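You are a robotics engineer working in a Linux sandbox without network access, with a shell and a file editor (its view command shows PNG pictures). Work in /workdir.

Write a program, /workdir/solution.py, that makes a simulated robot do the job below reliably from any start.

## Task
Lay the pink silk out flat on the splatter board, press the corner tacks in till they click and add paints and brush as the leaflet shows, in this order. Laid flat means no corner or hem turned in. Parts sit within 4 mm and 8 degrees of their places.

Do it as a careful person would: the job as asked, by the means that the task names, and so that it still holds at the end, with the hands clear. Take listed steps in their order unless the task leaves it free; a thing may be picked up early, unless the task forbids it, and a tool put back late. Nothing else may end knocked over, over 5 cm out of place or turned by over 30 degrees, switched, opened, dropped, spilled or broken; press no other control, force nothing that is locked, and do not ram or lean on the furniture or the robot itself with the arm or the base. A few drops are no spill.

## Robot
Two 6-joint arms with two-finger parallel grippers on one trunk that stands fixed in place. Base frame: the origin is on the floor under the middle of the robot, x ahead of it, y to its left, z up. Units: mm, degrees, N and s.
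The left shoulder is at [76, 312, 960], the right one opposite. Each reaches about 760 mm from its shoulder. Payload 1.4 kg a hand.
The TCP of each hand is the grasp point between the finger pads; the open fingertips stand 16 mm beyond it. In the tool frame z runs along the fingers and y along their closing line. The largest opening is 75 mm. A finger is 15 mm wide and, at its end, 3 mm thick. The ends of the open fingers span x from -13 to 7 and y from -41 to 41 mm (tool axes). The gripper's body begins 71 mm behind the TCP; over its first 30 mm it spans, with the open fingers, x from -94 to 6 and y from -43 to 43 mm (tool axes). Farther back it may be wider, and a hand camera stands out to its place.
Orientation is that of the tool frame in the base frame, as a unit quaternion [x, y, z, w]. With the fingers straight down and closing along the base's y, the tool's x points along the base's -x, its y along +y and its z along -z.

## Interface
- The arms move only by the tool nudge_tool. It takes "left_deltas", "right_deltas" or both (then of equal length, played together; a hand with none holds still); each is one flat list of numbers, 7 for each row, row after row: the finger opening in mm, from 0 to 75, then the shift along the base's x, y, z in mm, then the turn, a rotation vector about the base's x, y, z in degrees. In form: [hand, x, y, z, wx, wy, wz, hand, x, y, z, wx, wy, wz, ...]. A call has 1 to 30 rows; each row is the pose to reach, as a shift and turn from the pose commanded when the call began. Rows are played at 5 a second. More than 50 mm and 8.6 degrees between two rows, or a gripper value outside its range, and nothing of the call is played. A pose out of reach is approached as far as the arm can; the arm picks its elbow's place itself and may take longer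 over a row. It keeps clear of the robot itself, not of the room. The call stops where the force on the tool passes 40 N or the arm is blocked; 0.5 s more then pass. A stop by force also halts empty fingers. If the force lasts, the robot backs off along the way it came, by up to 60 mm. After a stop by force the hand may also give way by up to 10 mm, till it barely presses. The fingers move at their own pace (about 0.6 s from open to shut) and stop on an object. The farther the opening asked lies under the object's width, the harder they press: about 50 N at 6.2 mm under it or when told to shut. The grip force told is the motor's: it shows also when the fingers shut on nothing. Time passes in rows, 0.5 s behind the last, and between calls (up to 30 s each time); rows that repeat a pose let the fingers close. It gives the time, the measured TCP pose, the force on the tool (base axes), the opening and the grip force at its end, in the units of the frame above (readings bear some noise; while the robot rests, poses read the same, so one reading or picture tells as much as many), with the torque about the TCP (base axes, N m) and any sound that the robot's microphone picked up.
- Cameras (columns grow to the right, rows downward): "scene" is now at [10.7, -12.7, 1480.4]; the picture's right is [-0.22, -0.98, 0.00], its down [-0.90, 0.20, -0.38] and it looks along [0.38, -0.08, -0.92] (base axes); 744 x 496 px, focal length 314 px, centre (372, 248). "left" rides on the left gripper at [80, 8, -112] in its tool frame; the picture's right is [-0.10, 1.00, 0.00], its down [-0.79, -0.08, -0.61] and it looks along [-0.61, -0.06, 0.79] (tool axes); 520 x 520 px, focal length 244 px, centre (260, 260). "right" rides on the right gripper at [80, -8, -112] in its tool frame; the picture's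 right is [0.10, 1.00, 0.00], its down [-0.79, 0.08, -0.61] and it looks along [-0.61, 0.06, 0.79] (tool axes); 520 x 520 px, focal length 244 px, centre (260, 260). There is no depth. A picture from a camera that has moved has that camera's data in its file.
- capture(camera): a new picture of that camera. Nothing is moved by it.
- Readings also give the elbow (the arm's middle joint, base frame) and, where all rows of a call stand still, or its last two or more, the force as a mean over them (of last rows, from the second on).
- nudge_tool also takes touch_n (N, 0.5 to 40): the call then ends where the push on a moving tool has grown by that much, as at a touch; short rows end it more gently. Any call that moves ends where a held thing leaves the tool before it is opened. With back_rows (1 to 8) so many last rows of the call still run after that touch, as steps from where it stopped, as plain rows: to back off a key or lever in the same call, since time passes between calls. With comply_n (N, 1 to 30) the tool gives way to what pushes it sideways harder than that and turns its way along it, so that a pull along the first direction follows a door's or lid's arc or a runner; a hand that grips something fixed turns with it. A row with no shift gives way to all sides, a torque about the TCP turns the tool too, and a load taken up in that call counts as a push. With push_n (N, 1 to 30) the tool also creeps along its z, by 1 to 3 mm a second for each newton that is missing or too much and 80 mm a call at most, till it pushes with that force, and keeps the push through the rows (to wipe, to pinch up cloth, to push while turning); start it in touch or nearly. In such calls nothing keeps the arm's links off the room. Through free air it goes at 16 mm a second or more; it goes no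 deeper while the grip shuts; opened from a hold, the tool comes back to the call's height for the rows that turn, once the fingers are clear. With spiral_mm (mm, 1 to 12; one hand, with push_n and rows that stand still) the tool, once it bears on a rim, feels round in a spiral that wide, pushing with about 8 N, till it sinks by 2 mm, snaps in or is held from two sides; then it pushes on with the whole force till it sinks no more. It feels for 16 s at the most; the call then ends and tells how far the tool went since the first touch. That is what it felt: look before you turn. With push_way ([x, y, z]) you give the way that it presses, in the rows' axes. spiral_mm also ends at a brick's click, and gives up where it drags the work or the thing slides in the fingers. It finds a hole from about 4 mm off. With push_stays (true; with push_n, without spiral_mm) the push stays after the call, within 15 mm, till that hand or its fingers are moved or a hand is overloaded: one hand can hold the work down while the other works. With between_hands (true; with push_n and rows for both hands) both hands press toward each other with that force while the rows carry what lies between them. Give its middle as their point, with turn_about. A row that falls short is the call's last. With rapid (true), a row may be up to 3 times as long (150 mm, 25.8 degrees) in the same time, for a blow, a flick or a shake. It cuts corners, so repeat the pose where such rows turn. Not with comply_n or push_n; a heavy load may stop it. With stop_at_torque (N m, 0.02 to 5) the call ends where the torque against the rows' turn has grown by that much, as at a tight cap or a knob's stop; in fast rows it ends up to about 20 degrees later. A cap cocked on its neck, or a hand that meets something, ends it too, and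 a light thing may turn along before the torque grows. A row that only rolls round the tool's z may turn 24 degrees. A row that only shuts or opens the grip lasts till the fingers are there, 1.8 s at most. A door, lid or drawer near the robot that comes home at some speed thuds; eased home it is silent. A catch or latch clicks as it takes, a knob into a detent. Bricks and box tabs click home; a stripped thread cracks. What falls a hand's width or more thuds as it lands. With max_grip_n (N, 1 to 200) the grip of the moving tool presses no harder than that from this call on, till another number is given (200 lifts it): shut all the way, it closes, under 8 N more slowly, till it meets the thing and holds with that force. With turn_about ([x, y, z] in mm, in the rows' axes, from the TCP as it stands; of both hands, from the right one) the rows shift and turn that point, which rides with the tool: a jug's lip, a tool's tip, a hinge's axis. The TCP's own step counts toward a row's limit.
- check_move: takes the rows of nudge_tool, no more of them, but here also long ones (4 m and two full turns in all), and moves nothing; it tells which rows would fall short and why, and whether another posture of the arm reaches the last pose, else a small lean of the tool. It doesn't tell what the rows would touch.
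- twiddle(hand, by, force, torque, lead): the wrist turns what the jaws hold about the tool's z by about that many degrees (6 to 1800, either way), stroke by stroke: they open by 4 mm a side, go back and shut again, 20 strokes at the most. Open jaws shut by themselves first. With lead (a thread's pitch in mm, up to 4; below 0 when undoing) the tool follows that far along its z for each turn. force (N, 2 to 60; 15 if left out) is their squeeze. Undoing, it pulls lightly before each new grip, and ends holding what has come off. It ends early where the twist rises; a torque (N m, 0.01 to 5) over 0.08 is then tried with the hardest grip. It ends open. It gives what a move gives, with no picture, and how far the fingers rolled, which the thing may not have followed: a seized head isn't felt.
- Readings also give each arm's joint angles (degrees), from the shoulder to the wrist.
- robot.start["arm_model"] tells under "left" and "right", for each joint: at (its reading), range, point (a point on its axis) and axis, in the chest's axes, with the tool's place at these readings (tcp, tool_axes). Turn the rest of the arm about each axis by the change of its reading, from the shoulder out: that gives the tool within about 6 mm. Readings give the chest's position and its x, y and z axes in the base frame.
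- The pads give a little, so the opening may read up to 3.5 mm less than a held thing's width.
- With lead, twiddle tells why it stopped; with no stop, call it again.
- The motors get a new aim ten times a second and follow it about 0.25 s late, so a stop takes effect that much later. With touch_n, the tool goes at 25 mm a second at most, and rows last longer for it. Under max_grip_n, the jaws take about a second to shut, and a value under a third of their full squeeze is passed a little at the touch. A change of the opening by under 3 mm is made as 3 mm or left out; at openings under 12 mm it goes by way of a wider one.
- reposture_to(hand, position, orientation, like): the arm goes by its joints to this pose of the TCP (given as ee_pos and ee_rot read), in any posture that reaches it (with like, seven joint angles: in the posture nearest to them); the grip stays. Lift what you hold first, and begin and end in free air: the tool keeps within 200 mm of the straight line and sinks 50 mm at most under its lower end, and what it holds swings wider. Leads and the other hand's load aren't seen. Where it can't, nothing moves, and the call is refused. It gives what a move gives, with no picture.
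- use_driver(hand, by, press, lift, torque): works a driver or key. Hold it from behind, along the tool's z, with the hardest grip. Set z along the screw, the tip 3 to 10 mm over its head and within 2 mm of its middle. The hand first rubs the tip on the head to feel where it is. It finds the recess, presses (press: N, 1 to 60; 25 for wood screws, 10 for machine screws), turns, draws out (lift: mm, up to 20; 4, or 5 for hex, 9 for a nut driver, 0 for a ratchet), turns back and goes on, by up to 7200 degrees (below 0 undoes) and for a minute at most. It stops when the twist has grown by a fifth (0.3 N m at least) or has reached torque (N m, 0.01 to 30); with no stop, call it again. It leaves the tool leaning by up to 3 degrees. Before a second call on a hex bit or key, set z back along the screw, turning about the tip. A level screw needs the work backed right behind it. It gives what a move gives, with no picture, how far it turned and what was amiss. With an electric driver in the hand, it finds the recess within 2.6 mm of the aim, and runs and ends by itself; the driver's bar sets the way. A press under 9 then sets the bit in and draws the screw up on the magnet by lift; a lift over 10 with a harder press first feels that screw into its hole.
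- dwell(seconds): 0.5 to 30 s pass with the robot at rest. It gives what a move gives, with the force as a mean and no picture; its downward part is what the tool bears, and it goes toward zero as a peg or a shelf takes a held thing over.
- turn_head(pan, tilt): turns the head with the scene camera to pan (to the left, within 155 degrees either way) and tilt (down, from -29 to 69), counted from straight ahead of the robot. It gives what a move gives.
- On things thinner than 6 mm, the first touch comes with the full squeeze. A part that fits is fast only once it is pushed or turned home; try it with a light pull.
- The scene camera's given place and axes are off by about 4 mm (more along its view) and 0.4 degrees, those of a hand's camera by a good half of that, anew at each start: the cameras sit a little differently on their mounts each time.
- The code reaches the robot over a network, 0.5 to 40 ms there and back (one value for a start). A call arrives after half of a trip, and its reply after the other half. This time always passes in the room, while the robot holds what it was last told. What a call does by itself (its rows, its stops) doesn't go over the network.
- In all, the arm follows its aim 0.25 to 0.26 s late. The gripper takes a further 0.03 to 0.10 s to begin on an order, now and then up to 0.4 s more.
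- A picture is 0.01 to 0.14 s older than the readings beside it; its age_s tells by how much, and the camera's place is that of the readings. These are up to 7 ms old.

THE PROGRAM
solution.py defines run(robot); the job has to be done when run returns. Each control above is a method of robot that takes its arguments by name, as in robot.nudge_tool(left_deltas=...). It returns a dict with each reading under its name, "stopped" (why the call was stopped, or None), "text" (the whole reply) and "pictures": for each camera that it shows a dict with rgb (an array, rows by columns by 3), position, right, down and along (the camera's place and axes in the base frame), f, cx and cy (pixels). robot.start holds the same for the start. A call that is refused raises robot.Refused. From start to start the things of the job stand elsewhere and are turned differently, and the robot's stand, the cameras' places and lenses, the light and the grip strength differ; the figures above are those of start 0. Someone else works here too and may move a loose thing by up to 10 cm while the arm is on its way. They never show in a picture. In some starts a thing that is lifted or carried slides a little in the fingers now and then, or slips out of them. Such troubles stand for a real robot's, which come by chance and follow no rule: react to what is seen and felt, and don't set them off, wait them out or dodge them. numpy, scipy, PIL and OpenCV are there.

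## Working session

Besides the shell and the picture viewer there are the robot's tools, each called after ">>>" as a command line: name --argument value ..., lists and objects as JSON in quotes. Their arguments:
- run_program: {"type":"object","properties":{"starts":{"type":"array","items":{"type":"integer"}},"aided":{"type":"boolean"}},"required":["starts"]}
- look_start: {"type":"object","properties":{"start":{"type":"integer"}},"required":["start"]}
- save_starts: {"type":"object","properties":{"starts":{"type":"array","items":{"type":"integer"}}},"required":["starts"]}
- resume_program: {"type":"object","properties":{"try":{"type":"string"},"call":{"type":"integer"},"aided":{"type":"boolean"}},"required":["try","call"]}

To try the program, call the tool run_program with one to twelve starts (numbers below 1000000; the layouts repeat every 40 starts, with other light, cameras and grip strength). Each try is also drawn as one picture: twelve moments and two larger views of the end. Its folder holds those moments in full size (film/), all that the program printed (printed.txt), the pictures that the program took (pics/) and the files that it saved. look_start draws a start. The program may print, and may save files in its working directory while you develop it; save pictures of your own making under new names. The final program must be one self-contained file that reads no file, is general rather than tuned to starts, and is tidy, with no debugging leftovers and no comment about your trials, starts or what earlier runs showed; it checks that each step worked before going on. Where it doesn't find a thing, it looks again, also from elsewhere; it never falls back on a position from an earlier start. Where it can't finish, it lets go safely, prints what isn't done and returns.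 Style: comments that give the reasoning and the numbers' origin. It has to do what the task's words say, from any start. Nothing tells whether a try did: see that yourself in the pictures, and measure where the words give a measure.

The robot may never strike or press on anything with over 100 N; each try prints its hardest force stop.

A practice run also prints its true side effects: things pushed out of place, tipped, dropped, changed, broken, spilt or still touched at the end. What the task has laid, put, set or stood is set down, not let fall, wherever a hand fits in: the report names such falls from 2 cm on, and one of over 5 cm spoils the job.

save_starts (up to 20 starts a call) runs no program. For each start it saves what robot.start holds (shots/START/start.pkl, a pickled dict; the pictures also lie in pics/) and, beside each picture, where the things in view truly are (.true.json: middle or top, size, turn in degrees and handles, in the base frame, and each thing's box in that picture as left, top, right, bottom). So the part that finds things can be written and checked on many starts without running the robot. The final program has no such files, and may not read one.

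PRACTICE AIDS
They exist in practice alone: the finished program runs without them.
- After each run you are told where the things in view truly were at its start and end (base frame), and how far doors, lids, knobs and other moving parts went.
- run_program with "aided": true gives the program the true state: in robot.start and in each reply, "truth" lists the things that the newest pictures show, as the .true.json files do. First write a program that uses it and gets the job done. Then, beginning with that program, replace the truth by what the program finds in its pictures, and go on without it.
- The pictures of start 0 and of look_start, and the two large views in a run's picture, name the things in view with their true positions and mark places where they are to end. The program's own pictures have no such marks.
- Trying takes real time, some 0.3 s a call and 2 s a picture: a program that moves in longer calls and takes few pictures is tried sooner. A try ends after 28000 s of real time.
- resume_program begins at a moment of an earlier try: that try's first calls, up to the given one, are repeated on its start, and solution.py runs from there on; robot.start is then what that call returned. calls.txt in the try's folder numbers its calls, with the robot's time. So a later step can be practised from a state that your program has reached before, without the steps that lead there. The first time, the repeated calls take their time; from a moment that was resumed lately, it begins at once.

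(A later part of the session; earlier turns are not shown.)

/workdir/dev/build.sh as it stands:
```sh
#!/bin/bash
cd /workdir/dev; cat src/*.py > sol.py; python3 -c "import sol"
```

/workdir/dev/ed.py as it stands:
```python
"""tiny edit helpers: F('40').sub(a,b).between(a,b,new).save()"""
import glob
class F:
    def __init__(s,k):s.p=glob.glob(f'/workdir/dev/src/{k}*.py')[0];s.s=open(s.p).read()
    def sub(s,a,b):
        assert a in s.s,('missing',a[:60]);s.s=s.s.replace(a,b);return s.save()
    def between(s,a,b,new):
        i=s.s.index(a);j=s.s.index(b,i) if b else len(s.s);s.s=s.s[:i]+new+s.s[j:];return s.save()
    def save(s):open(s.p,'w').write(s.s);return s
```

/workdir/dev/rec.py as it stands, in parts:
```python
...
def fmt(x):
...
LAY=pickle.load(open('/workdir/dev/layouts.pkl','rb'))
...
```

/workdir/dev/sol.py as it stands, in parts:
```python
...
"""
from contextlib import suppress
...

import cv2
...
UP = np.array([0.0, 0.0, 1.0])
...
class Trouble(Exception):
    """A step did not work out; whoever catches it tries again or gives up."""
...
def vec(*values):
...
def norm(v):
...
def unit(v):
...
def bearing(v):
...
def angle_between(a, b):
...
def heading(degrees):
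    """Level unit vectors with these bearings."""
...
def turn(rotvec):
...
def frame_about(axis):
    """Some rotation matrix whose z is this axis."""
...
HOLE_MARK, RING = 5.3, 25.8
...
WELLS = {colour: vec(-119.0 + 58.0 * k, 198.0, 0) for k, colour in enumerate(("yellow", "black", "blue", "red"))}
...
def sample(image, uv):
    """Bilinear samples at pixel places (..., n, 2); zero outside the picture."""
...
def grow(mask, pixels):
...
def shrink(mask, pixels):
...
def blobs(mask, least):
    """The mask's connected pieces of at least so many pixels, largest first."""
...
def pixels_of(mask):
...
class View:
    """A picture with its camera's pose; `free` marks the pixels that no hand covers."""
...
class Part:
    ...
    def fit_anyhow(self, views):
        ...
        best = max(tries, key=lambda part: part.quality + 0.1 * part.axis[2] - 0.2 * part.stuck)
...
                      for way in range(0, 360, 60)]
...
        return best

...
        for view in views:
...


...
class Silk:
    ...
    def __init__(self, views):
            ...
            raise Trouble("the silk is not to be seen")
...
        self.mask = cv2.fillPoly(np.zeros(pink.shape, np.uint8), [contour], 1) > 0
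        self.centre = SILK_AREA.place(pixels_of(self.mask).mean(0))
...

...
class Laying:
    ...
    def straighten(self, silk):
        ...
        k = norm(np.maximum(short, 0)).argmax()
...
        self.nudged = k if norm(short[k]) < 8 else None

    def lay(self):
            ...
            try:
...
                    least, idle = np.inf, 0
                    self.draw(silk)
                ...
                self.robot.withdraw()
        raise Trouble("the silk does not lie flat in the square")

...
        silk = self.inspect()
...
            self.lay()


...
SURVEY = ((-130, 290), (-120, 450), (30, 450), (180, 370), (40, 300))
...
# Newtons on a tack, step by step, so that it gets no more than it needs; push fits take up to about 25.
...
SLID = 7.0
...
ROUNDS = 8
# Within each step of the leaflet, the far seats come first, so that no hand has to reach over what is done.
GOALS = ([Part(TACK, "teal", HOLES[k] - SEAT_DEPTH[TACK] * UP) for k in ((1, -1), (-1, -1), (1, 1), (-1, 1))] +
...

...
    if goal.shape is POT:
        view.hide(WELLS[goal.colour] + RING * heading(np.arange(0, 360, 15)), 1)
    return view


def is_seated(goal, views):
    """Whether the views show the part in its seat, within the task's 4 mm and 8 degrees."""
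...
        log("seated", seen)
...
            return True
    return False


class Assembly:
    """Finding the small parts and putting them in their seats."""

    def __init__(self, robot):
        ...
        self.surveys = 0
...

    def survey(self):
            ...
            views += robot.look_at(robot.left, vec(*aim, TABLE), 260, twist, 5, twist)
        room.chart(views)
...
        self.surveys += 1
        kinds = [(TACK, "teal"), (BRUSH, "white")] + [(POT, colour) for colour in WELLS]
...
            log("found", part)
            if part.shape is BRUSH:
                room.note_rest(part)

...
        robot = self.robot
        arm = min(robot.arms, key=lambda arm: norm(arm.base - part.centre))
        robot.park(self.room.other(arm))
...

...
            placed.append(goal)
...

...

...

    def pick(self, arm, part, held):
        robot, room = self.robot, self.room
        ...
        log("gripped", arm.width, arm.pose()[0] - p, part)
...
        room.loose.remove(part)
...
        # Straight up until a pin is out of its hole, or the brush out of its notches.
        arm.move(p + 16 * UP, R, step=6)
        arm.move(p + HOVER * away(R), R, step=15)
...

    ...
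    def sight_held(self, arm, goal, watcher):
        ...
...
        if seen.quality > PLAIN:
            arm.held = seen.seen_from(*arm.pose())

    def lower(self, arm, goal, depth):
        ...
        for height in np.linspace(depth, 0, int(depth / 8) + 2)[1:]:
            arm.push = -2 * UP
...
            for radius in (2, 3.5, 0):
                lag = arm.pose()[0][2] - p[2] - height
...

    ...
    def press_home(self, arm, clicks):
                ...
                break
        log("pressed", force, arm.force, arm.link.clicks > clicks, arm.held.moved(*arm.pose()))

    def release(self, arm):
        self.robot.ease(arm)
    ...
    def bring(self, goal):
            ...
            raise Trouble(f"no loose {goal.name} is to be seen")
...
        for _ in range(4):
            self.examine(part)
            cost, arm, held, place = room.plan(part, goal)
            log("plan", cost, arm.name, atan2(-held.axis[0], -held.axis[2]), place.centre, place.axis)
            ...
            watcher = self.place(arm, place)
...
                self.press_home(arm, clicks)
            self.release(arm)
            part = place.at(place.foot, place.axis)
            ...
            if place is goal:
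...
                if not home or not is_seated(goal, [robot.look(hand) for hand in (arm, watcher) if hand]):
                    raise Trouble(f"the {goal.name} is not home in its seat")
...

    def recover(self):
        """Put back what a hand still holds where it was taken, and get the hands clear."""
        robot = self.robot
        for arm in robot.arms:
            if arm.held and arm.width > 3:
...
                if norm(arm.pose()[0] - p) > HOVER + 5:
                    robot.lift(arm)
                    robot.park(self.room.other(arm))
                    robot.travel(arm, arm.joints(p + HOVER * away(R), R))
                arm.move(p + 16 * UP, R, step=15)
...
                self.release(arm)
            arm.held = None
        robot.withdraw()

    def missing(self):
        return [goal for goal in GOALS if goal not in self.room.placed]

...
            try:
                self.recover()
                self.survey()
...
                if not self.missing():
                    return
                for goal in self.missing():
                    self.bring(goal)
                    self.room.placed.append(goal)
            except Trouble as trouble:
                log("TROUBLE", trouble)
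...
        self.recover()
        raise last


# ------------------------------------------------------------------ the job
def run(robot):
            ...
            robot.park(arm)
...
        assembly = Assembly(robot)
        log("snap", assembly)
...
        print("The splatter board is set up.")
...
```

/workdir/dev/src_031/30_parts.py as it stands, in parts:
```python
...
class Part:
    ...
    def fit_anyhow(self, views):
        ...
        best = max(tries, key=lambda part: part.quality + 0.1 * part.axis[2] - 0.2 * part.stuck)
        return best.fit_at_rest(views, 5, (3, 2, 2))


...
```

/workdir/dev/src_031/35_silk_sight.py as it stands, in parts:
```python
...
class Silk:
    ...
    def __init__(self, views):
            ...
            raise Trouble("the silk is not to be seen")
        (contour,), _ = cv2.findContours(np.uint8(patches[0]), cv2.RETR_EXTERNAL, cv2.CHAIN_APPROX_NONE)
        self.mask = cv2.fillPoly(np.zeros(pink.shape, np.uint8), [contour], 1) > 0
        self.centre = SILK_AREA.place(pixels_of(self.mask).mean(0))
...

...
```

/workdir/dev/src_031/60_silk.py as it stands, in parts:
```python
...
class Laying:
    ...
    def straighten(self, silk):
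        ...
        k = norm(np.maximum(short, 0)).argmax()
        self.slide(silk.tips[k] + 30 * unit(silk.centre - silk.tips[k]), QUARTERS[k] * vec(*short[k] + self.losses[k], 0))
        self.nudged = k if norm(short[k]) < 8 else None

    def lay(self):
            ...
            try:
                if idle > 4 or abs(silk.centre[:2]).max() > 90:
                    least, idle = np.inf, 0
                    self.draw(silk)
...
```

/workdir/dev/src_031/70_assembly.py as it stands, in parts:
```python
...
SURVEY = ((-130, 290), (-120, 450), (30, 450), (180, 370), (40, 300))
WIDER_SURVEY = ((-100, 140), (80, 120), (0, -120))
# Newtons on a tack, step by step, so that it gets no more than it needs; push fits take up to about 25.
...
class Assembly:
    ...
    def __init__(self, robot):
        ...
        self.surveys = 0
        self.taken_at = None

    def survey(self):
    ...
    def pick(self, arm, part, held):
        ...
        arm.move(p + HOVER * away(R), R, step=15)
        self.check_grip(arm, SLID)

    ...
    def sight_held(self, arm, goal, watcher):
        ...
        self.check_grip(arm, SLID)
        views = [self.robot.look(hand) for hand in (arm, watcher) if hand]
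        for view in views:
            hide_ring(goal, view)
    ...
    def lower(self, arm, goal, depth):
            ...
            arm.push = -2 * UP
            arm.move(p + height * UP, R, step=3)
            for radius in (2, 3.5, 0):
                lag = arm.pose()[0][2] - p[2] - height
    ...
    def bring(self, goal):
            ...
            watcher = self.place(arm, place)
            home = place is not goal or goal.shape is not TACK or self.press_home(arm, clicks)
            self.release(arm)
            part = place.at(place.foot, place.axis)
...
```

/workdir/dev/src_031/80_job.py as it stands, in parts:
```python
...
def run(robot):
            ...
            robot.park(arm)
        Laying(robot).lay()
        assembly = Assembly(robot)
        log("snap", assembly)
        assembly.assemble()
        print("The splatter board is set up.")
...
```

```bash
cd /workdir/dev; python3 - <<'E'
from ed import F
F('10').sub("from contextlib import suppress\n","from contextlib import suppress\nfrom copy import copy\n")
c=F('30')
c.sub('''        return best.fit_at_rest(views, 5, (3, 2, 2))
''','''        best = best.fit_at_rest(views, 5, (3, 2, 2))
        if self.shape is POT and ground(best.centre) == 0 and best.quality < 0.7:
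            # On the rim of a well it may be cocked at any slant.
            cocked = [self.resting(self.centre, unit(heading(way) + UP), -8).fit(views, 10, 20, (10, 8, 5, 3, 2))
                      for way in range(0, 360, 60)]
            best = max(cocked + [best], key=lambda part: part.quality + 0.15 * (part is best))
        return best

    def seam(self, views):
        """How plainly the seam under a pot's lid shows, 31 mm up. Nothing else tells its two ends apart."""
        axes, contrast = frame_about(self.axis), 0.0
        for view in views:
            facing = heading(bearing((view.p - self.centre) @ axes) + np.arange(-60, 61, 5))
            wall = self.foot + (17.7 * facing + np.arange(29.5, 33.1, 0.5)[:, None, None] * UP) @ axes.T
            contrast += np.percentile(np.ptp(sample(view.smooth, view.project(wall)), axis=0).sum(1), 30)
        return contrast
''')
s=F('35')
s.sub('''        (contour,), _ = cv2.findContours(np.uint8(patches[0]), cv2.RETR_EXTERNAL, cv2.CHAIN_APPROX_NONE)
''','''        # Where a tack hides a hem, that is taken to run straight on.
        hull = cv2.fillConvexPoly(np.zeros(pink.shape, np.uint8), cv2.convexHull(np.int32(pixels_of(patches[0]))), 1)
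        tacks = grow(shrink(np.prod(SILK_AREA.layers(views, "teal", 1), 0).max(0) > 0.5, 3), 13)
        whole = blobs(patches[0] | tacks & (hull > 0), 3000)[0]
        (contour,), _ = cv2.findContours(np.uint8(whole), cv2.RETR_EXTERNAL, cv2.CHAIN_APPROX_NONE)
''')
l=F('60')
l.sub('''        self.slide(silk.tips[k] + 30 * unit(silk.centre - silk.tips[k]), QUARTERS[k] * vec(*short[k] + self.losses[k], 0))
''','''        shift = QUARTERS[k] * vec(*short[k] + self.losses[k], 0)
        self.slide(silk.tips[k] + 30 * unit(silk.centre - silk.tips[k]), shift)
''')
a=F('70')
a.sub("WIDER_SURVEY = ((-100, 140), (80, 120), (0, -120))","WIDER_SURVEY = ((-100, 140), (80, 120), (80, -90), (-80, -90))")
a.between("def is_seated(","class Assembly",'''def without_ring(goal, view):
    """A pot's ring has its colour and might pass for its outline."""
    view = copy(view)
    view.free = view.free.copy()
    if goal.shape is POT:
        view.hide(WELLS[goal.colour] + RING * heading(np.arange(0, 360, 15)), 1)
    return view


def is_seated(goal, views):
    """Whether the views show the part in its seat, within the task's 4 mm and 8 degrees."""
    # From straight above, nothing of a pot shows outside its ring; with the ring in sight, the fit has to be better.
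    for least, shown in ((0.3, [without_ring(goal, view) for view in views]), (0.6, views)):
        seen = goal.fit(shown, 3, 4, (5, 3, 2))
        log("seated", seen)
        if seen.quality > least and norm(seen.centre - goal.centre) < 4 and angle_between(seen.axis, UP) < 8:
            return True
    return False


''')
a.sub("        self.taken_at = None\n","        self.taken = None  # the part that was last picked up, as it lay, and the axes of the hand that took it\n")
a.between("        self.surveys += 1\n","    def pick(",'''        room.chart(views)
        known = room.loose + room.placed
        for goal in room.placed + self.missing()[:1] if self.surveys else ():
            if goal not in room.placed or not is_seated(goal, views):
                views += self.check_seat(goal)
        self.surveys += 1
        kinds = [(TACK, "teal"), (BRUSH, "white")] + [(POT, colour) for colour in WELLS]
        found = [part for shape, colour in kinds for part in self.loose_parts(views, shape, colour)]
        # What does not show at all may still be where it was, so the arms keep clear of that place.
        names = [part.name for part in found]
        room.loose = found + [copy(part) for part in known if part.name not in names and not self.is_placed(part)]
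        for part in found:
            log("found", part)
            if part.shape is BRUSH:
                room.note_rest(part)

    def close_views(self, part):
        """Views from two sides, by the nearer hand."""
        robot = self.robot
        arm = min(robot.arms, key=lambda arm: norm(arm.base - part.centre))
        robot.park(self.room.other(arm))
        return [view for side in (-40, 40) for view in robot.look_at(arm, part.centre, 230, side, 10)]

    def check_seat(self, goal):
        """Settle from close by whether a seat has its part. Gives the views."""
        views, placed = self.close_views(goal), self.room.placed
        seated = is_seated(goal, views)
        if goal in placed and views and not seated:
            placed.remove(goal)
            self.room.loose.append(goal)
        # No picture tells whether a tack has clicked.
        elif goal not in placed and seated and goal.shape is not TACK:
            placed.append(goal)
        log("seat checked", goal.name, len(views), seated)
        return views

    def is_placed(self, part):
        # Seen from one side only, a seated tack may be put 30 mm off along the line of sight.
        return any(norm(part.centre - done.centre) < (36 if part.name == done.name else 25) for done in self.room.placed)

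    def loose_parts(self, views, shape, colour):
        return [part for part in find_parts(views, shape, colour) if not self.is_placed(part)] if views else []

    def examine(self, part):
        """Look at a loose part closely and bring its place up to date."""
        views = self.close_views(part)
        seen = min(self.loose_parts(views, part.shape, part.colour), default=None,
                   key=lambda other: norm(other.centre - part.centre))
        log("examined", len(views), seen, seen and seen.centre - part.centre)
        others = [other for other in self.room.loose if other is not part and other.name == part.name]
        if not seen or any(norm(seen.centre - other.centre) < 30 for other in others):
            raise Trouble(f"the {part.name} is no longer where it was")
        if seen.shape is POT and seen.axis[2] < 0.5:
            seen = max(seen, seen.at(2 * seen.centre - seen.foot, -seen.axis), key=lambda pot: pot.seam(views))
        part.foot, part.axis = seen.foot, seen.axis

    def check_grip(self, arm, held, slack=SLID):
        # The pads give, so the opening reads about 1.5 mm under the part's width.
        if arm.width < 3 or abs(arm.width + 1.5 - held.girth) > slack:
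            raise Trouble(f"the {held.name} is not properly in the fingers")

''')
a.sub('''        room.loose.remove(part)
        arm.held, self.taken_at = part.seen_from(*arm.pose()), (p, R)
        self.check_grip(arm)
''','''        self.check_grip(arm, held, 4.0)
        room.loose.remove(part)
        arm.held, self.taken = part.seen_from(*arm.pose()), (part, R)
''')
a.sub("self.check_grip(arm, SLID)","self.check_grip(arm, arm.held)")
a.between("        views = [self.robot.look(hand) for hand in (arm, watcher) if hand]\n","        if seen.quality > PLAIN:",'''        views = [without_ring(goal, self.robot.look(hand)) for hand in (arm, watcher) if hand]
        seen = arm.held.moved(*arm.pose()).fit_in_hand(views)
        log("held", seen, arm.width, len(views))
''')
a.sub('''            arm.push = -2 * UP
            arm.move(p + height * UP, R, step=3)
''','''            arm.push = -2 * UP
            arm.follow(arm.line(p + height * UP, R, step=3))  # a stop at the touch is no mishap
''')
a.sub('''                arm.move(p + height * UP, R, step=3)
        log("down"''','''                arm.follow(arm.line(p + height * UP, R, step=3))
        log("down"''')
a.sub('''        log("pressed", force, arm.force, arm.link.clicks > clicks, arm.held.moved(*arm.pose()))
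        return arm.link.clicks > clicks
''','''        log("pressed", force, arm.force, arm.link.clicks > clicks, arm.held.moved(*arm.pose()))
''')
a.between("        part = parts[0] if len(parts) == 1","            cost, arm, held, place = room.plan",'''        # One that lies on the seat has to be used, or it would be in the way.
        parts = [part for part in parts if norm(part.centre - goal.centre) < 45] or parts
        part = parts[0] if len(parts) == 1 else min(parts, key=lambda one: room.plan(one, goal)[0] - 10 * one.quality)
        for _ in range(4):
            self.examine(part)
''')
a.sub('''            home = place is not goal or goal.shape is not TACK or self.press_home(arm, clicks)
''','''            if place is goal and goal.shape is TACK:
                self.press_home(arm, clicks)
''')
a.sub('''                if not home or not is_seated(''','''                home = goal.shape is not TACK or robot.link.clicks > clicks
                if not home or not is_seated(''')
a.between("    def recover(self):",None,'''    def recover(self):
        """Put back what a hand still holds where it was taken, and get the hands clear."""
        robot = self.robot
        for arm in robot.arms:
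            if arm.held and arm.width > 3:
                p, R = nearest_hold(arm.held, *self.taken)
                if norm(arm.pose()[0] - p) > HOVER + 5:
                    robot.lift(arm)
                    robot.park(self.room.other(arm))
                    robot.travel(arm, arm.joints(p + HOVER * away(R), R))
                arm.move(p + 16 * UP, R, step=15)
                arm.follow(arm.line(p + UP, R, step=4))
                self.release(arm)
            arm.held = None
        robot.withdraw()

    def missing(self):
        return [goal for goal in GOALS if goal not in self.room.placed]

    def assemble(self, laying):
        """Seat the parts in turn. A last survey has to show that they and the silk are all still in place."""
        rounds, last = [], Trouble("a part does not stay in its seat")
        while rounds.count(len(self.missing())) < ROUNDS:
            rounds.append(len(self.missing()))
            try:
                self.recover()
                self.survey()
                laying.keep()
                if not self.missing():
                    return
                for goal in self.missing():
                    self.bring(goal)
                    self.room.placed.append(goal)
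            except Trouble as trouble:
                log("TROUBLE", trouble)
                last = trouble
        self.recover()
        raise last


''')
a.sub("# Within each step of the leaflet","# So many goes at one seat are enough to try both hands and several grasps.\nROUNDS = 8\n# Within each step of the leaflet")
l.sub('''        raise Trouble("the silk does not lie flat in the square")
''','''        raise Trouble("the silk does not lie flat in the square")

    def keep(self):
        """Lay the silk anew if it has been moved by nearly the 4 mm allowed."""
        silk = self.inspect()
        if abs(silk.shortfalls).max() > 3.7 or silk.miss > 10:
            self.lay()
''')
l.sub('''                if idle > 4 or abs(silk.centre[:2]).max() > 90:
''','''                # Once a tack is in, the silk can only be slid about under it.
                if (idle > 4 or abs(silk.centre[:2]).max() > 90) and not self.room.placed:
''')
j=F('80')
j.sub('''        Laying(robot).lay()
''','''        laying = Laying(robot)
        laying.lay()
''').sub("assembly.assemble()","assembly.assemble(laying)")
E
./build.sh; cat stub_full.py stub_resume.py stub_nosilk.py
cat > t_end.py <<'E'
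"""offline: is_seated and Silk on first and last surveys"""
import sys,re,gc; sys.path.insert(0,'/workdir/dev')
import rec,sol,numpy as np
from sol import *
class R:pass
rec.R=R
Q=[]
sol.log=lambda *a:Q.append(round(a[1].quality,2))
for run in sys.argv[1:]:
    V=rec.views('/workdir/runs/'+run);R.B=rec.LAY[int(run.split('start')[1])%40][0]
    L=open(f'/workdir/runs/{run}/out.txt').read()
    e0=int(re.findall(r'\[(\d+) \d+s\] found',L)[0])
    for e in (e0,max(V)):
        s=max(n for n in V if n<=e and V[n].x['cam']=='scene');vs=[V[n] for n in V if s<=n<=e][-9:];R.truth=V[s].x['truth']
        o=[]
        for g in GOALS:Q.clear();o.append(f"{'Y' if is_seated(g,vs) else '-'}{max(Q)}")
        print(run,e,len(vs),*o,'\n    ',rec.fmt(Silk([V[s]])))
    del V,vs;gc.collect()
E
python3 t_end.py 031_start50 031_start54 031_start63 031_start69 026_start30 031_start48| sed -E 's/ +/ /g'
```

```text
import sys,traceback; sys.path.insert(0,'/workdir/dev')
import rec,sol
def run(robot):
    robot=rec.start(robot)
    try: sol.run(robot)
    except Exception: sol.log(traceback.format_exc()[-700:])
import sys,traceback; sys.path.insert(0,'/workdir/dev')
import rec,sol
def run(robot):
    robot=rec.start(robot)
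    try:
        a=rec.restore('026_start17',79,robot);a.robot.link.reply=robot.start;a.room.tried=[]
        for arm in a.robot.arms:arm.take_note(False)
        sol.GOALS[:]=sol.GOALS[:4];a.room.placed=sol.GOALS[:3]
        a.assemble()
    except Exception: sol.log(traceback.format_exc()[-700:])
import sys,traceback; sys.path.insert(0,'/workdir/dev')
import rec,sol
def run(robot):
    robot=rec.start(robot)
    sol.Laying.lay=lambda s:None
    try: sol.run(robot)
    except Exception: sol.log(traceback.format_exc()[-700:])
031_start50 190 6 -0.0 -0.0 -0.0 -0.0 -0.03 -0.34 -0.03 -0.19 -0.2 
 lack [-1.6 -0.1] short [ 0.7 0.3 -0.3 -1.9 0.1 1.8 0.7 -1.3] miss 3.0 T[[124 126 0] [123 -122 0] [-124 -124 3] [-124 125 1]] 1.0 top4
031_start50 632 9 Y0.99 Y0.94 Y0.98 Y0.89 Y0.99 Y1.0 Y0.66 Y0.97 Y0.89 
 lack [-2.6 0.7] short [-0.3 0.3 -0.3 -2.2 0.8 1.7 1.4 -1.3] miss 3.2 T[[124 126 0] [123 -122 0] [-124 -124 0] [-124 125 1]] 1.0 top4
031_start54 140 6 -0.0 -0.0 -0.0 -0.0 -0.03 -0.29 -0.06 -0.14 Y0.33 
 lack [-0.6 0.4] short [-0.3 -1.4 0.6 0.2 -0.5 -1.1 1.2 1.4] miss 3.0 T[[123 123 0] [122 -124 0] [-125 -124 0] [-123 124 1]] 1.0 top5
031_start54 650 9 Y0.98 Y0.94 Y0.98 Y0.91 Y1.0 Y1.0 Y0.75 Y0.98 Y0.82 
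 lack [-0.2 0.5] short [-1.3 -1.1 -0. 0.4 0.3 -0.9 1.4 1.2] miss 3.0 T[[123 123 0] [122 -124 0] [-125 -124 0] [-123 124 1]] 1.0 top5
031_start63 108 6 -0.0 -0.0 -0.0 -0.0 -0.05 -0.07 -0.04 -0.19 -0.2 
 lack [-0. -1.2] short [-0.4 1.1 0.9 -0.4 -0.4 -0.3 -0.5 -0.1] miss 2.0 T[[124 123 0] [123 -124 0] [-125 -122 0] [-123 125 1]] 1.0 top4
031_start63 797 9 Y1.0 Y0.95 Y0.99 Y0.88 Y1.0 Y1.0 Y0.75 Y0.97 Y0.84 
 lack [-0.8 -1.2] short [-0.6 1.1 0.2 -0.2 0.1 -0.1 -0.6 0.1] miss 2.0 T[[124 123 0] [123 -124 0] [-124 -122 0] [-123 125 1]] 1.0 top4
031_start69 153 6 -0.0 -0.0 -0.0 -0.0 -0.11 -0.09 -0.01 -0.2 -0.19 
 lack [-1.5 -3.6] short [ 1.1 0.7 0.4 -1.8 -0.9 0.2 0.2 0.2] miss 3.0 T[[124 124 0] [124 -123 0] [-123 -123 0] [-123 125 0]] 1.0 top4
031_start69 726 9 Y0.99 Y0.9 Y1.0 Y0.87 Y1.0 Y1.0 Y0.9 Y0.99 Y0.93 
 lack [-0.9 -2.6] short [ 0.9 0.7 1.1 -1.6 -0.3 0. -0.8 0.1] miss 2.0 T[[124 124 0] [124 -123 0] [-123 -122 0] [-123 125 0]] 1.0 top4
026_start30 223 6 -0.0 -0.0 -0.0 -0.0 -0.03 -0.04 -0.0 -0.15 -0.16 
 lack [-0. -1.3] short [-0.3 0.5 1.3 -0.1 -0.3 -1.4 0. 0.3] miss 2.1 T[[124 124 0] [124 -124 0] [-124 -122 0] [-122 125 1]] 1.0 top4
026_start30 967 9 Y0.99 Y0.79 Y1.0 Y0.89 Y0.93 Y0.68 Y0.9 Y1.0 Y0.87 
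 lack [ 2. -0.8] short [ 0.8 0. 1. -0.2 -0.2 -1.3 -0.2 0.1] miss 3.3 T[[124 124 0] [124 -124 0] [-124 -122 0] [-122 125 1]] 1.0 top4
031_start48 260 6 -0.0 -0.0 -0.0 -0.0 -0.08 -0.29 -0.05 -0.1 -0.21 
 lack [ 0.6 -2.8] short [-0.9 -0.3 0.2 0.5 -0.2 -0.6 1. 0.3] miss 2.2 T[[123 124 0] [124 -124 0] [-124 -124 0] [-124 124 2]] 1.0 top4
031_start48 782 9 Y0.99 Y0.79 Y0.98 -0.0 -0.07 -0.04 -0.02 -0.12 -0.24 
 lack [-1. 7.] T[[121 135 0] [153 -112 1] [-94 -141 0] [-124 105 2]] 1.0 top4
```

```bash
cd /workdir/dev; sed -i 's/for least, shown in ((0.3, /for least, shown in ((PLAIN, /' src/70_assembly.py; ./build.sh; cat > /tmp/g.py <<'E'
import sys,gc;sys.path.insert(0,'/workdir/dev')
import rec,sol,numpy as np,t_held
from sol import *
class R:pass
rec.R=R
flip=lambda s:s.at(2*s.centre-s.foot,-s.axis)
o={}
for name,vs,g,c,tilt,_ in t_held.cases():
    if g.shape is POT:
        s=g.fit_in_hand(vs);o.setdefault(g.colour,[]).append(s.seam(vs)/flip(s).seam(vs))
for k,v in o.items():print(k,np.array(v))
V=rec.views('/workdir/runs/031_start63');R.B=rec.LAY[23][0];vs=[V[618],V[620]];R.truth=vs[0].x['truth']
s=find_parts(vs,POT,'yellow')[0];print(rec.fmt(s),s.seam(vs),flip(s).seam(vs))
del V;gc.collect()
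V=rec.views('/workdir/runs/031_start73');R.B=rec.LAY[33][0]
for ns in ([559],[n for n in V if 562<n<586 and V[n].x['cam']!='right'],[n for n in V if 558<n<586 and V[n].x['cam']!='right']):
    vs=[V[n] for n in ns];R.truth=V[559].x['truth'];print(ns,[rec.fmt(p) for p in find_parts(vs,POT,'yellow')])
E
python3 /tmp/g.py | sed -E 's/ +/ /g'
```

```text
Traceback (most recent call last):
  File "/tmp/g.py", line 8, in <module>
    for name,vs,g,c,tilt,_ in t_held.cases():
                              ~~~~~~~~~~~~^^
  File "/workdir/dev/t_held.py", line 20, in cases
    for v in vs:sol.hide_ring(g,v)
                ^^^^^^^^^^^^^
AttributeError: module 'sol' has no attribute 'hide_ring'
```

```bash
cd /workdir/dev; sed -i 's/for v in vs:sol.hide_ring(g,v)/vs=[sol.without_ring(g,v) for v in vs]/' t_held.py; python3 /tmp/g.py 2>&1 | sed -E 's/ +/ /g'
```

```text
red [1.1 0.8 0.1 0.1 0.8 0.1 0.5 0.1 2.7 2.3 0.8 0.8 0.3 0.3 2.2 1.4]
blue [1.6 1.7 1.5 0.3 0.4 0.6 1.2 1.6 0.5 0.9 0.9 1.1 0.9 0.9]
black [2.4 1.2 0.3 0.1 1. 1.2 0.8 0.7 0.3 0.8 1.8 1.4 1.3 1. ]
yellow [1.9 1.1 0.5 0.5 1.3 1.2 1.7 1.5 1.8 1.9 4.7 4.1 0.3 0.3 0.6 0.6]
<yellow pot [183.6 288. -1. ] tilt 90@135 q0.93 err [-0.4 -1. 1. ] t90> 11.582468 156.33687
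[559] ['<yellow pot [-114.9 190.8 18.1] tilt 90@66 q0.51 err [-0.9 -5.2 5.1] t66>']
[568, 577, 579, 581, 583, 585] ['<yellow pot [-114.8 196.9 13.5] tilt 63@-25 q0.78 err [-0.8 0.9 0.5] t66>']
[559, 568, 577, 579, 581, 583, 585] ['<yellow pot [-120.2 194.3 2.3] tilt 55@117 q0.55 err [ -6.2 -1.7 -10.7] t66>']
```

```bash
cd /workdir/dev; sed -i 's/if seen.shape is POT and seen.axis\[2\] < 0.5:/if seen.shape is POT and seen.axis[2] < 0.25:/' src/70_assembly.py; ./build.sh; python3 -c "import sol"; cp stub_full.py ../solution.py
```

```text
(no output)
```

>>> run_program --starts '[99,108,84]' --aided true

```text
start 99: the program ran to its end; ended at 981 s after 689 calls; force stops 0; side effects: none; picture: runs/032_start99/film.png
truly, at the start (base frame, mm): pink silk middle [363.0, -341.0, 757.0], its own corners [[389.0, -279.0, 740.0], [402.0, -409.0, 740.0], [293.0, -441.0, 740.0], [297.0, -228.0, 742.0]], 43% lying open; splatter board top [400.0, -40.0, 760.0], turned -90.0 degrees; red paint pot middle [449.0, 300.0, 760.0], turned 5.0 degrees; blue paint pot middle [578.0, 222.0, 760.0], turned 106.0 degrees; black paint pot middle [283.0, 449.0, 760.0], turned -93.0 degrees; yellow paint pot middle [391.0, 242.0, 760.0], turned 172.0 degrees; white splatter brush middle [443.0, 452.0, 754.0], turned -75.0 degrees; silk tack middle [451.0, 358.0, 759.0], turned 1.0 degrees; silk tack middle [211.0, 390.0, 759.0], turned -115.0 degrees; silk tack middle [537.0, 302.0, 759.0], turned 63.0 degrees; silk tack middle [199.0, 205.0, 759.0], turned -144.0 degrees; tack block middle [290.0, 305.0, 749.0], turned -90.0 degrees; brush rest middle [437.0, 451.0, 747.0], turned -75.0 degrees
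truly, at the end (base frame, mm): pink silk middle [400.0, -41.0, 761.0], its own corners [[523.0, 83.0, 760.0], [522.0, -165.0, 760.0], [275.0, -164.0, 761.0], [276.0, 84.0, 761.0]], 100% lying open; splatter board top [400.0, -40.0, 760.0], turned -90.0 degrees; red paint pot middle [454.0, 158.0, 769.0], turned -30.0 degrees; blue paint pot middle [397.0, 159.0, 769.0], turned 82.0 degrees; black paint pot middle [338.0, 158.0, 769.0], turned -158.0 degrees; yellow paint pot middle [280.0, 158.0, 769.0], turned 173.0 degrees; white splatter brush middle [518.0, 157.0, 841.0], turned -130.0 degrees; silk tack middle [269.0, -135.0, 768.0], turned -135.0 degrees; silk tack middle [269.0, 55.0, 768.0], turned -85.0 degrees; silk tack middle [531.0, -135.0, 768.0], turned 26.0 degrees; silk tack middle [531.0, 55.0, 768.0], turned 78.0 degrees; tack block middle [290.0, 305.0, 749.0], turned -90.0 degrees; brush rest middle [437.0, 451.0, 747.0], turned -75.0 degrees

start 108: the program ran to its end; ended at 754 s after 569 calls; force stops 0; side effects: none; picture: runs/032_start108/film.png
truly, at the start (base frame, mm): pink silk middle [413.0, -291.0, 757.0], its own corners [[439.0, -229.0, 740.0], [452.0, -359.0, 740.0], [343.0, -391.0, 740.0], [347.0, -178.0, 742.0]], 43% lying open; splatter board top [450.0, 10.0, 760.0], turned -90.0 degrees; red paint pot middle [346.0, 513.0, 760.0], turned -58.0 degrees; blue paint pot middle [413.0, 335.0, 760.0], turned -109.0 degrees; black paint pot middle [589.0, 315.0, 760.0], turned 87.0 degrees; yellow paint pot middle [488.0, 369.0, 760.0], turned -109.0 degrees; white splatter brush middle [496.0, 509.0, 754.0], turned -89.0 degrees; silk tack middle [708.0, 371.0, 759.0], turned -102.0 degrees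; silk tack middle [250.0, 430.0, 757.0], turned 143.0 degrees; silk tack middle [523.0, 269.0, 759.0], turned -131.0 degrees; silk tack middle [392.0, 270.0, 759.0], turned 54.0 degrees; tack block middle [317.0, 385.0, 749.0], turned -92.0 degrees; brush rest middle [490.0, 510.0, 747.0], turned -89.0 degrees
truly, at the end (base frame, mm): pink silk middle [449.0, 10.0, 761.0], its own corners [[572.0, 134.0, 760.0], [572.0, -114.0, 760.0], [325.0, -112.0, 760.0], [329.0, 135.0, 760.0]], 100% lying open; splatter board top [450.0, 10.0, 760.0], turned -90.0 degrees; red paint pot middle [505.0, 208.0, 769.0], turned -88.0 degrees; blue paint pot middle [446.0, 208.0, 769.0], turned -108.0 degrees; black paint pot middle [388.0, 208.0, 769.0], turned 92.0 degrees; yellow paint pot middle [331.0, 209.0, 769.0], turned -114.0 degrees; white splatter brush middle [568.0, 208.0, 841.0], turned -144.0 degrees; silk tack middle [581.0, -85.0, 768.0], turned -114.0 degrees; silk tack middle [319.0, 105.0, 768.0], turned -150.0 degrees; silk tack middle [319.0, -85.0, 768.0], turned -135.0 degrees; silk tack middle [581.0, 105.0, 768.0], turned -27.0 degrees; tack block middle [318.0, 385.0, 749.0], turned -92.0 degrees; brush rest middle [490.0, 507.0, 747.0], turned -89.0 degrees

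start 84: the program ran to its end; ended at 997 s after 707 calls; force stops 0; side effects: none; picture: runs/032_start84/film.png
truly, at the start (base frame, mm): pink silk middle [463.0, -341.0, 757.0], its own corners [[489.0, -279.0, 740.0], [502.0, -408.0, 740.0], [393.0, -440.0, 740.0], [397.0, -228.0, 742.0]], 43% lying open; splatter board top [500.0, -40.0, 760.0], turned -90.0 degrees; red paint pot middle [385.0, 466.0, 760.0], turned -139.0 degrees; blue paint pot middle [707.0, 342.0, 760.0], turned 48.0 degrees; black paint pot middle [322.0, 208.0, 760.0], turned 175.0 degrees; yellow paint pot middle [637.0, 233.0, 760.0], turned 97.0 degrees; white splatter brush middle [539.0, 371.0, 754.0], turned -56.0 degrees; silk tack middle [500.0, 276.0, 759.0], turned 62.0 degrees; silk tack middle [674.0, 442.0, 759.0], turned -114.0 degrees; silk tack middle [363.0, 397.0, 759.0], turned -126.0 degrees; silk tack middle [416.0, 214.0, 757.0], turned -156.0 degrees; tack block middle [390.0, 305.0, 749.0], turned -90.0 degrees; brush rest middle [533.0, 368.0, 747.0], turned -56.0 degrees
truly, at the end (base frame, mm): pink silk middle [501.0, -39.0, 760.0], its own corners [[624.0, 85.0, 760.0], [625.0, -162.0, 760.0], [378.0, -164.0, 760.0], [376.0, 84.0, 761.0]], 100% lying open; splatter board top [500.0, -40.0, 760.0], turned -90.0 degrees; red paint pot middle [555.0, 159.0, 769.0], turned -171.0 degrees; blue paint pot middle [496.0, 159.0, 769.0], turned 39.0 degrees; black paint pot middle [438.0, 158.0, 769.0], turned -124.0 degrees; yellow paint pot middle [380.0, 158.0, 769.0], turned 131.0 degrees; white splatter brush middle [619.0, 158.0, 841.0], turned -126.0 degrees; silk tack middle [631.0, -135.0, 768.0], turned -24.0 degrees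; silk tack middle [369.0, -135.0, 768.0], turned 171.0 degrees; silk tack middle [631.0, 55.0, 768.0], turned 147.0 degrees; silk tack middle [369.0, 55.0, 768.0], turned -94.0 degrees; tack block middle [390.0, 305.0, 749.0], turned -90.0 degrees; brush rest middle [533.0, 368.0, 747.0], turned -56.0 degrees
```

```bash
cd /workdir; dev/o '032*' 170 | grep -i '==\|trouble\|stopped\|reach\|seat checked\|pressed [23]\|thud\|pop\|set up' 
```

```text
== 032_start108
The splatter board is set up.
== 032_start84
The splatter board is set up.
== 032_start99
[288 460s] TROUBLE the tack is no longer where it was
[318 509s] seat checked tack 2 False
[372 588s] TROUBLE the tack is no longer where it was
[402 633s] seat checked tack 2 False
The splatter board is set up.
```

View /workdir/runs/032_start108/film.png

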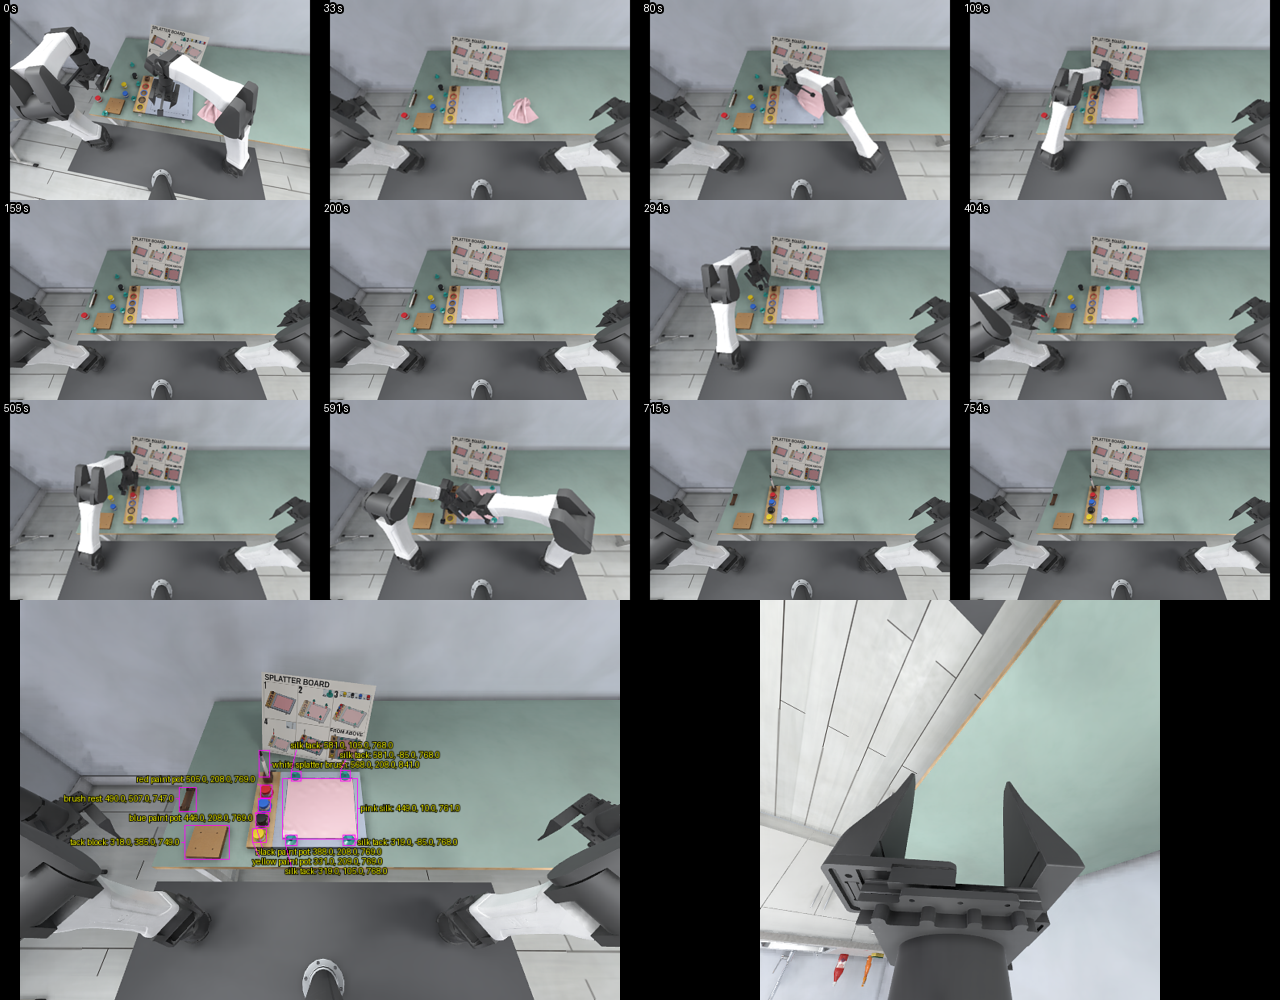

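```bash
cd /workdir; cat dev/final.sh; dev/final.sh; awk 'length>120{print FILENAME": "FNR": "length}' solution.py; grep -n 'log(' solution.py; python3 -c "import solution"; wc -l solution.py; dev/o '032_start99' 170 | grep -B3 TROUBLE
```

```text
#!/bin/bash
cd /workdir/dev; ./build.sh; grep -v '^ *\(log\|show\)(' sol.py > ../solution.py; cd ..; python3 -c "import solution"; grep -n 'log(\|show(' solution.py; wc -l solution.py
2046 solution.py
solution.py: 1820: 121
solution.py: 1910: 121
2046 solution.py
[285 454s] examined 2 <tack [-188. 429.1 -3.5] tilt 20@-27 q0.93 err [1. -0.9 -2.5] t0> [0.5 -0.5 -2.3]
[285 454s] plan 4.49 left 20.0 [131. 95. 9.] [0. 0. 1.]
[288 460s] before pick <tack [-190.9 430.2 -3.6] tilt 20@-25 q0.35 err [-1.9 0.2 -2.6] t0> [-2.8 0.8 -0.2]
[288 460s] TROUBLE the tack is no longer where it was
--
[369 584s] examined 2 <tack [-189.9 429.9 -2.1] tilt 1@175 q0.93 err [-0.9 -0.1 -1.1] t0> [-1.3 0.1 -1.4]
[369 584s] plan 6.08 left 0.0 [-131. 95. 9.] [0. 0. 1.]
[372 588s] before pick <tack [-189.9 429.9 -2.1] tilt 1@175 q0.00 err [-0.9 -0.1 -1.1] t0> [0. 0. 0.]
[372 588s] TROUBLE the tack is no longer where it was
```

```bash
cd /workdir/dev; sed -n '1820p;1910p' ../solution.py; python3 - <<'E'
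from ed import F
a=F('70')
a.sub('''            seen = part.fit([robot.look(arm)], (8, 8, 1), 2)
''','''            view = robot.look(arm)
            if view.sees(part.contour(view)[0]).mean() < 0.2:
                continue  # the robot's plate is in the way; the grip will tell
            seen = part.fit([view], (8, 8, 1), 2)
''')
a.sub('''        return any(norm(part.centre - done.centre) < (36 if part.name == done.name else 25) for done in self.room.placed)
''','''        return any(norm(part.centre - done.centre) < (36 if part.name == done.name else 25)
                   for done in self.room.placed)
''')
a.sub("Carry the held part to a seat or a stopover and set it down, still holding it. Gives the hand that watches.","Carry the held part to a seat or stopover and set it down, still holding it. Gives the hand that watches.")
E
python3 - <<'E'
import numpy as np,cv2,sys
sys.path.insert(0,'/workdir/dev')
import sol
v=sol.View(dict(rgb=np.zeros((52,52,3),'u1'),f=24,cx=26,cy=26),np.zeros(3),np.eye(3))
try:print(v.sees(np.zeros((0,3))))
except Exception as e:print('ERR',e)
E
```

```text
        return any(norm(part.centre - done.centre) < (36 if part.name == done.name else 25) for done in self.room.placed)
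        """Carry the held part to a seat or a stopover and set it down, still holding it. Gives the hand that watches."""
ERR cannot reshape array of size 0 into shape (0,2)
```

```bash
cd /workdir/dev; sed -i 's/if view.sees(part.contour(view)\[0\]).mean() < 0.2:/if view.sees(np.vstack(part.pieces)).mean() < 0.2:/' src/70_assembly.py; ./final.sh; awk 'length>120{print FNR": "length}' ../solution.py
```

```text
2050 solution.py
```

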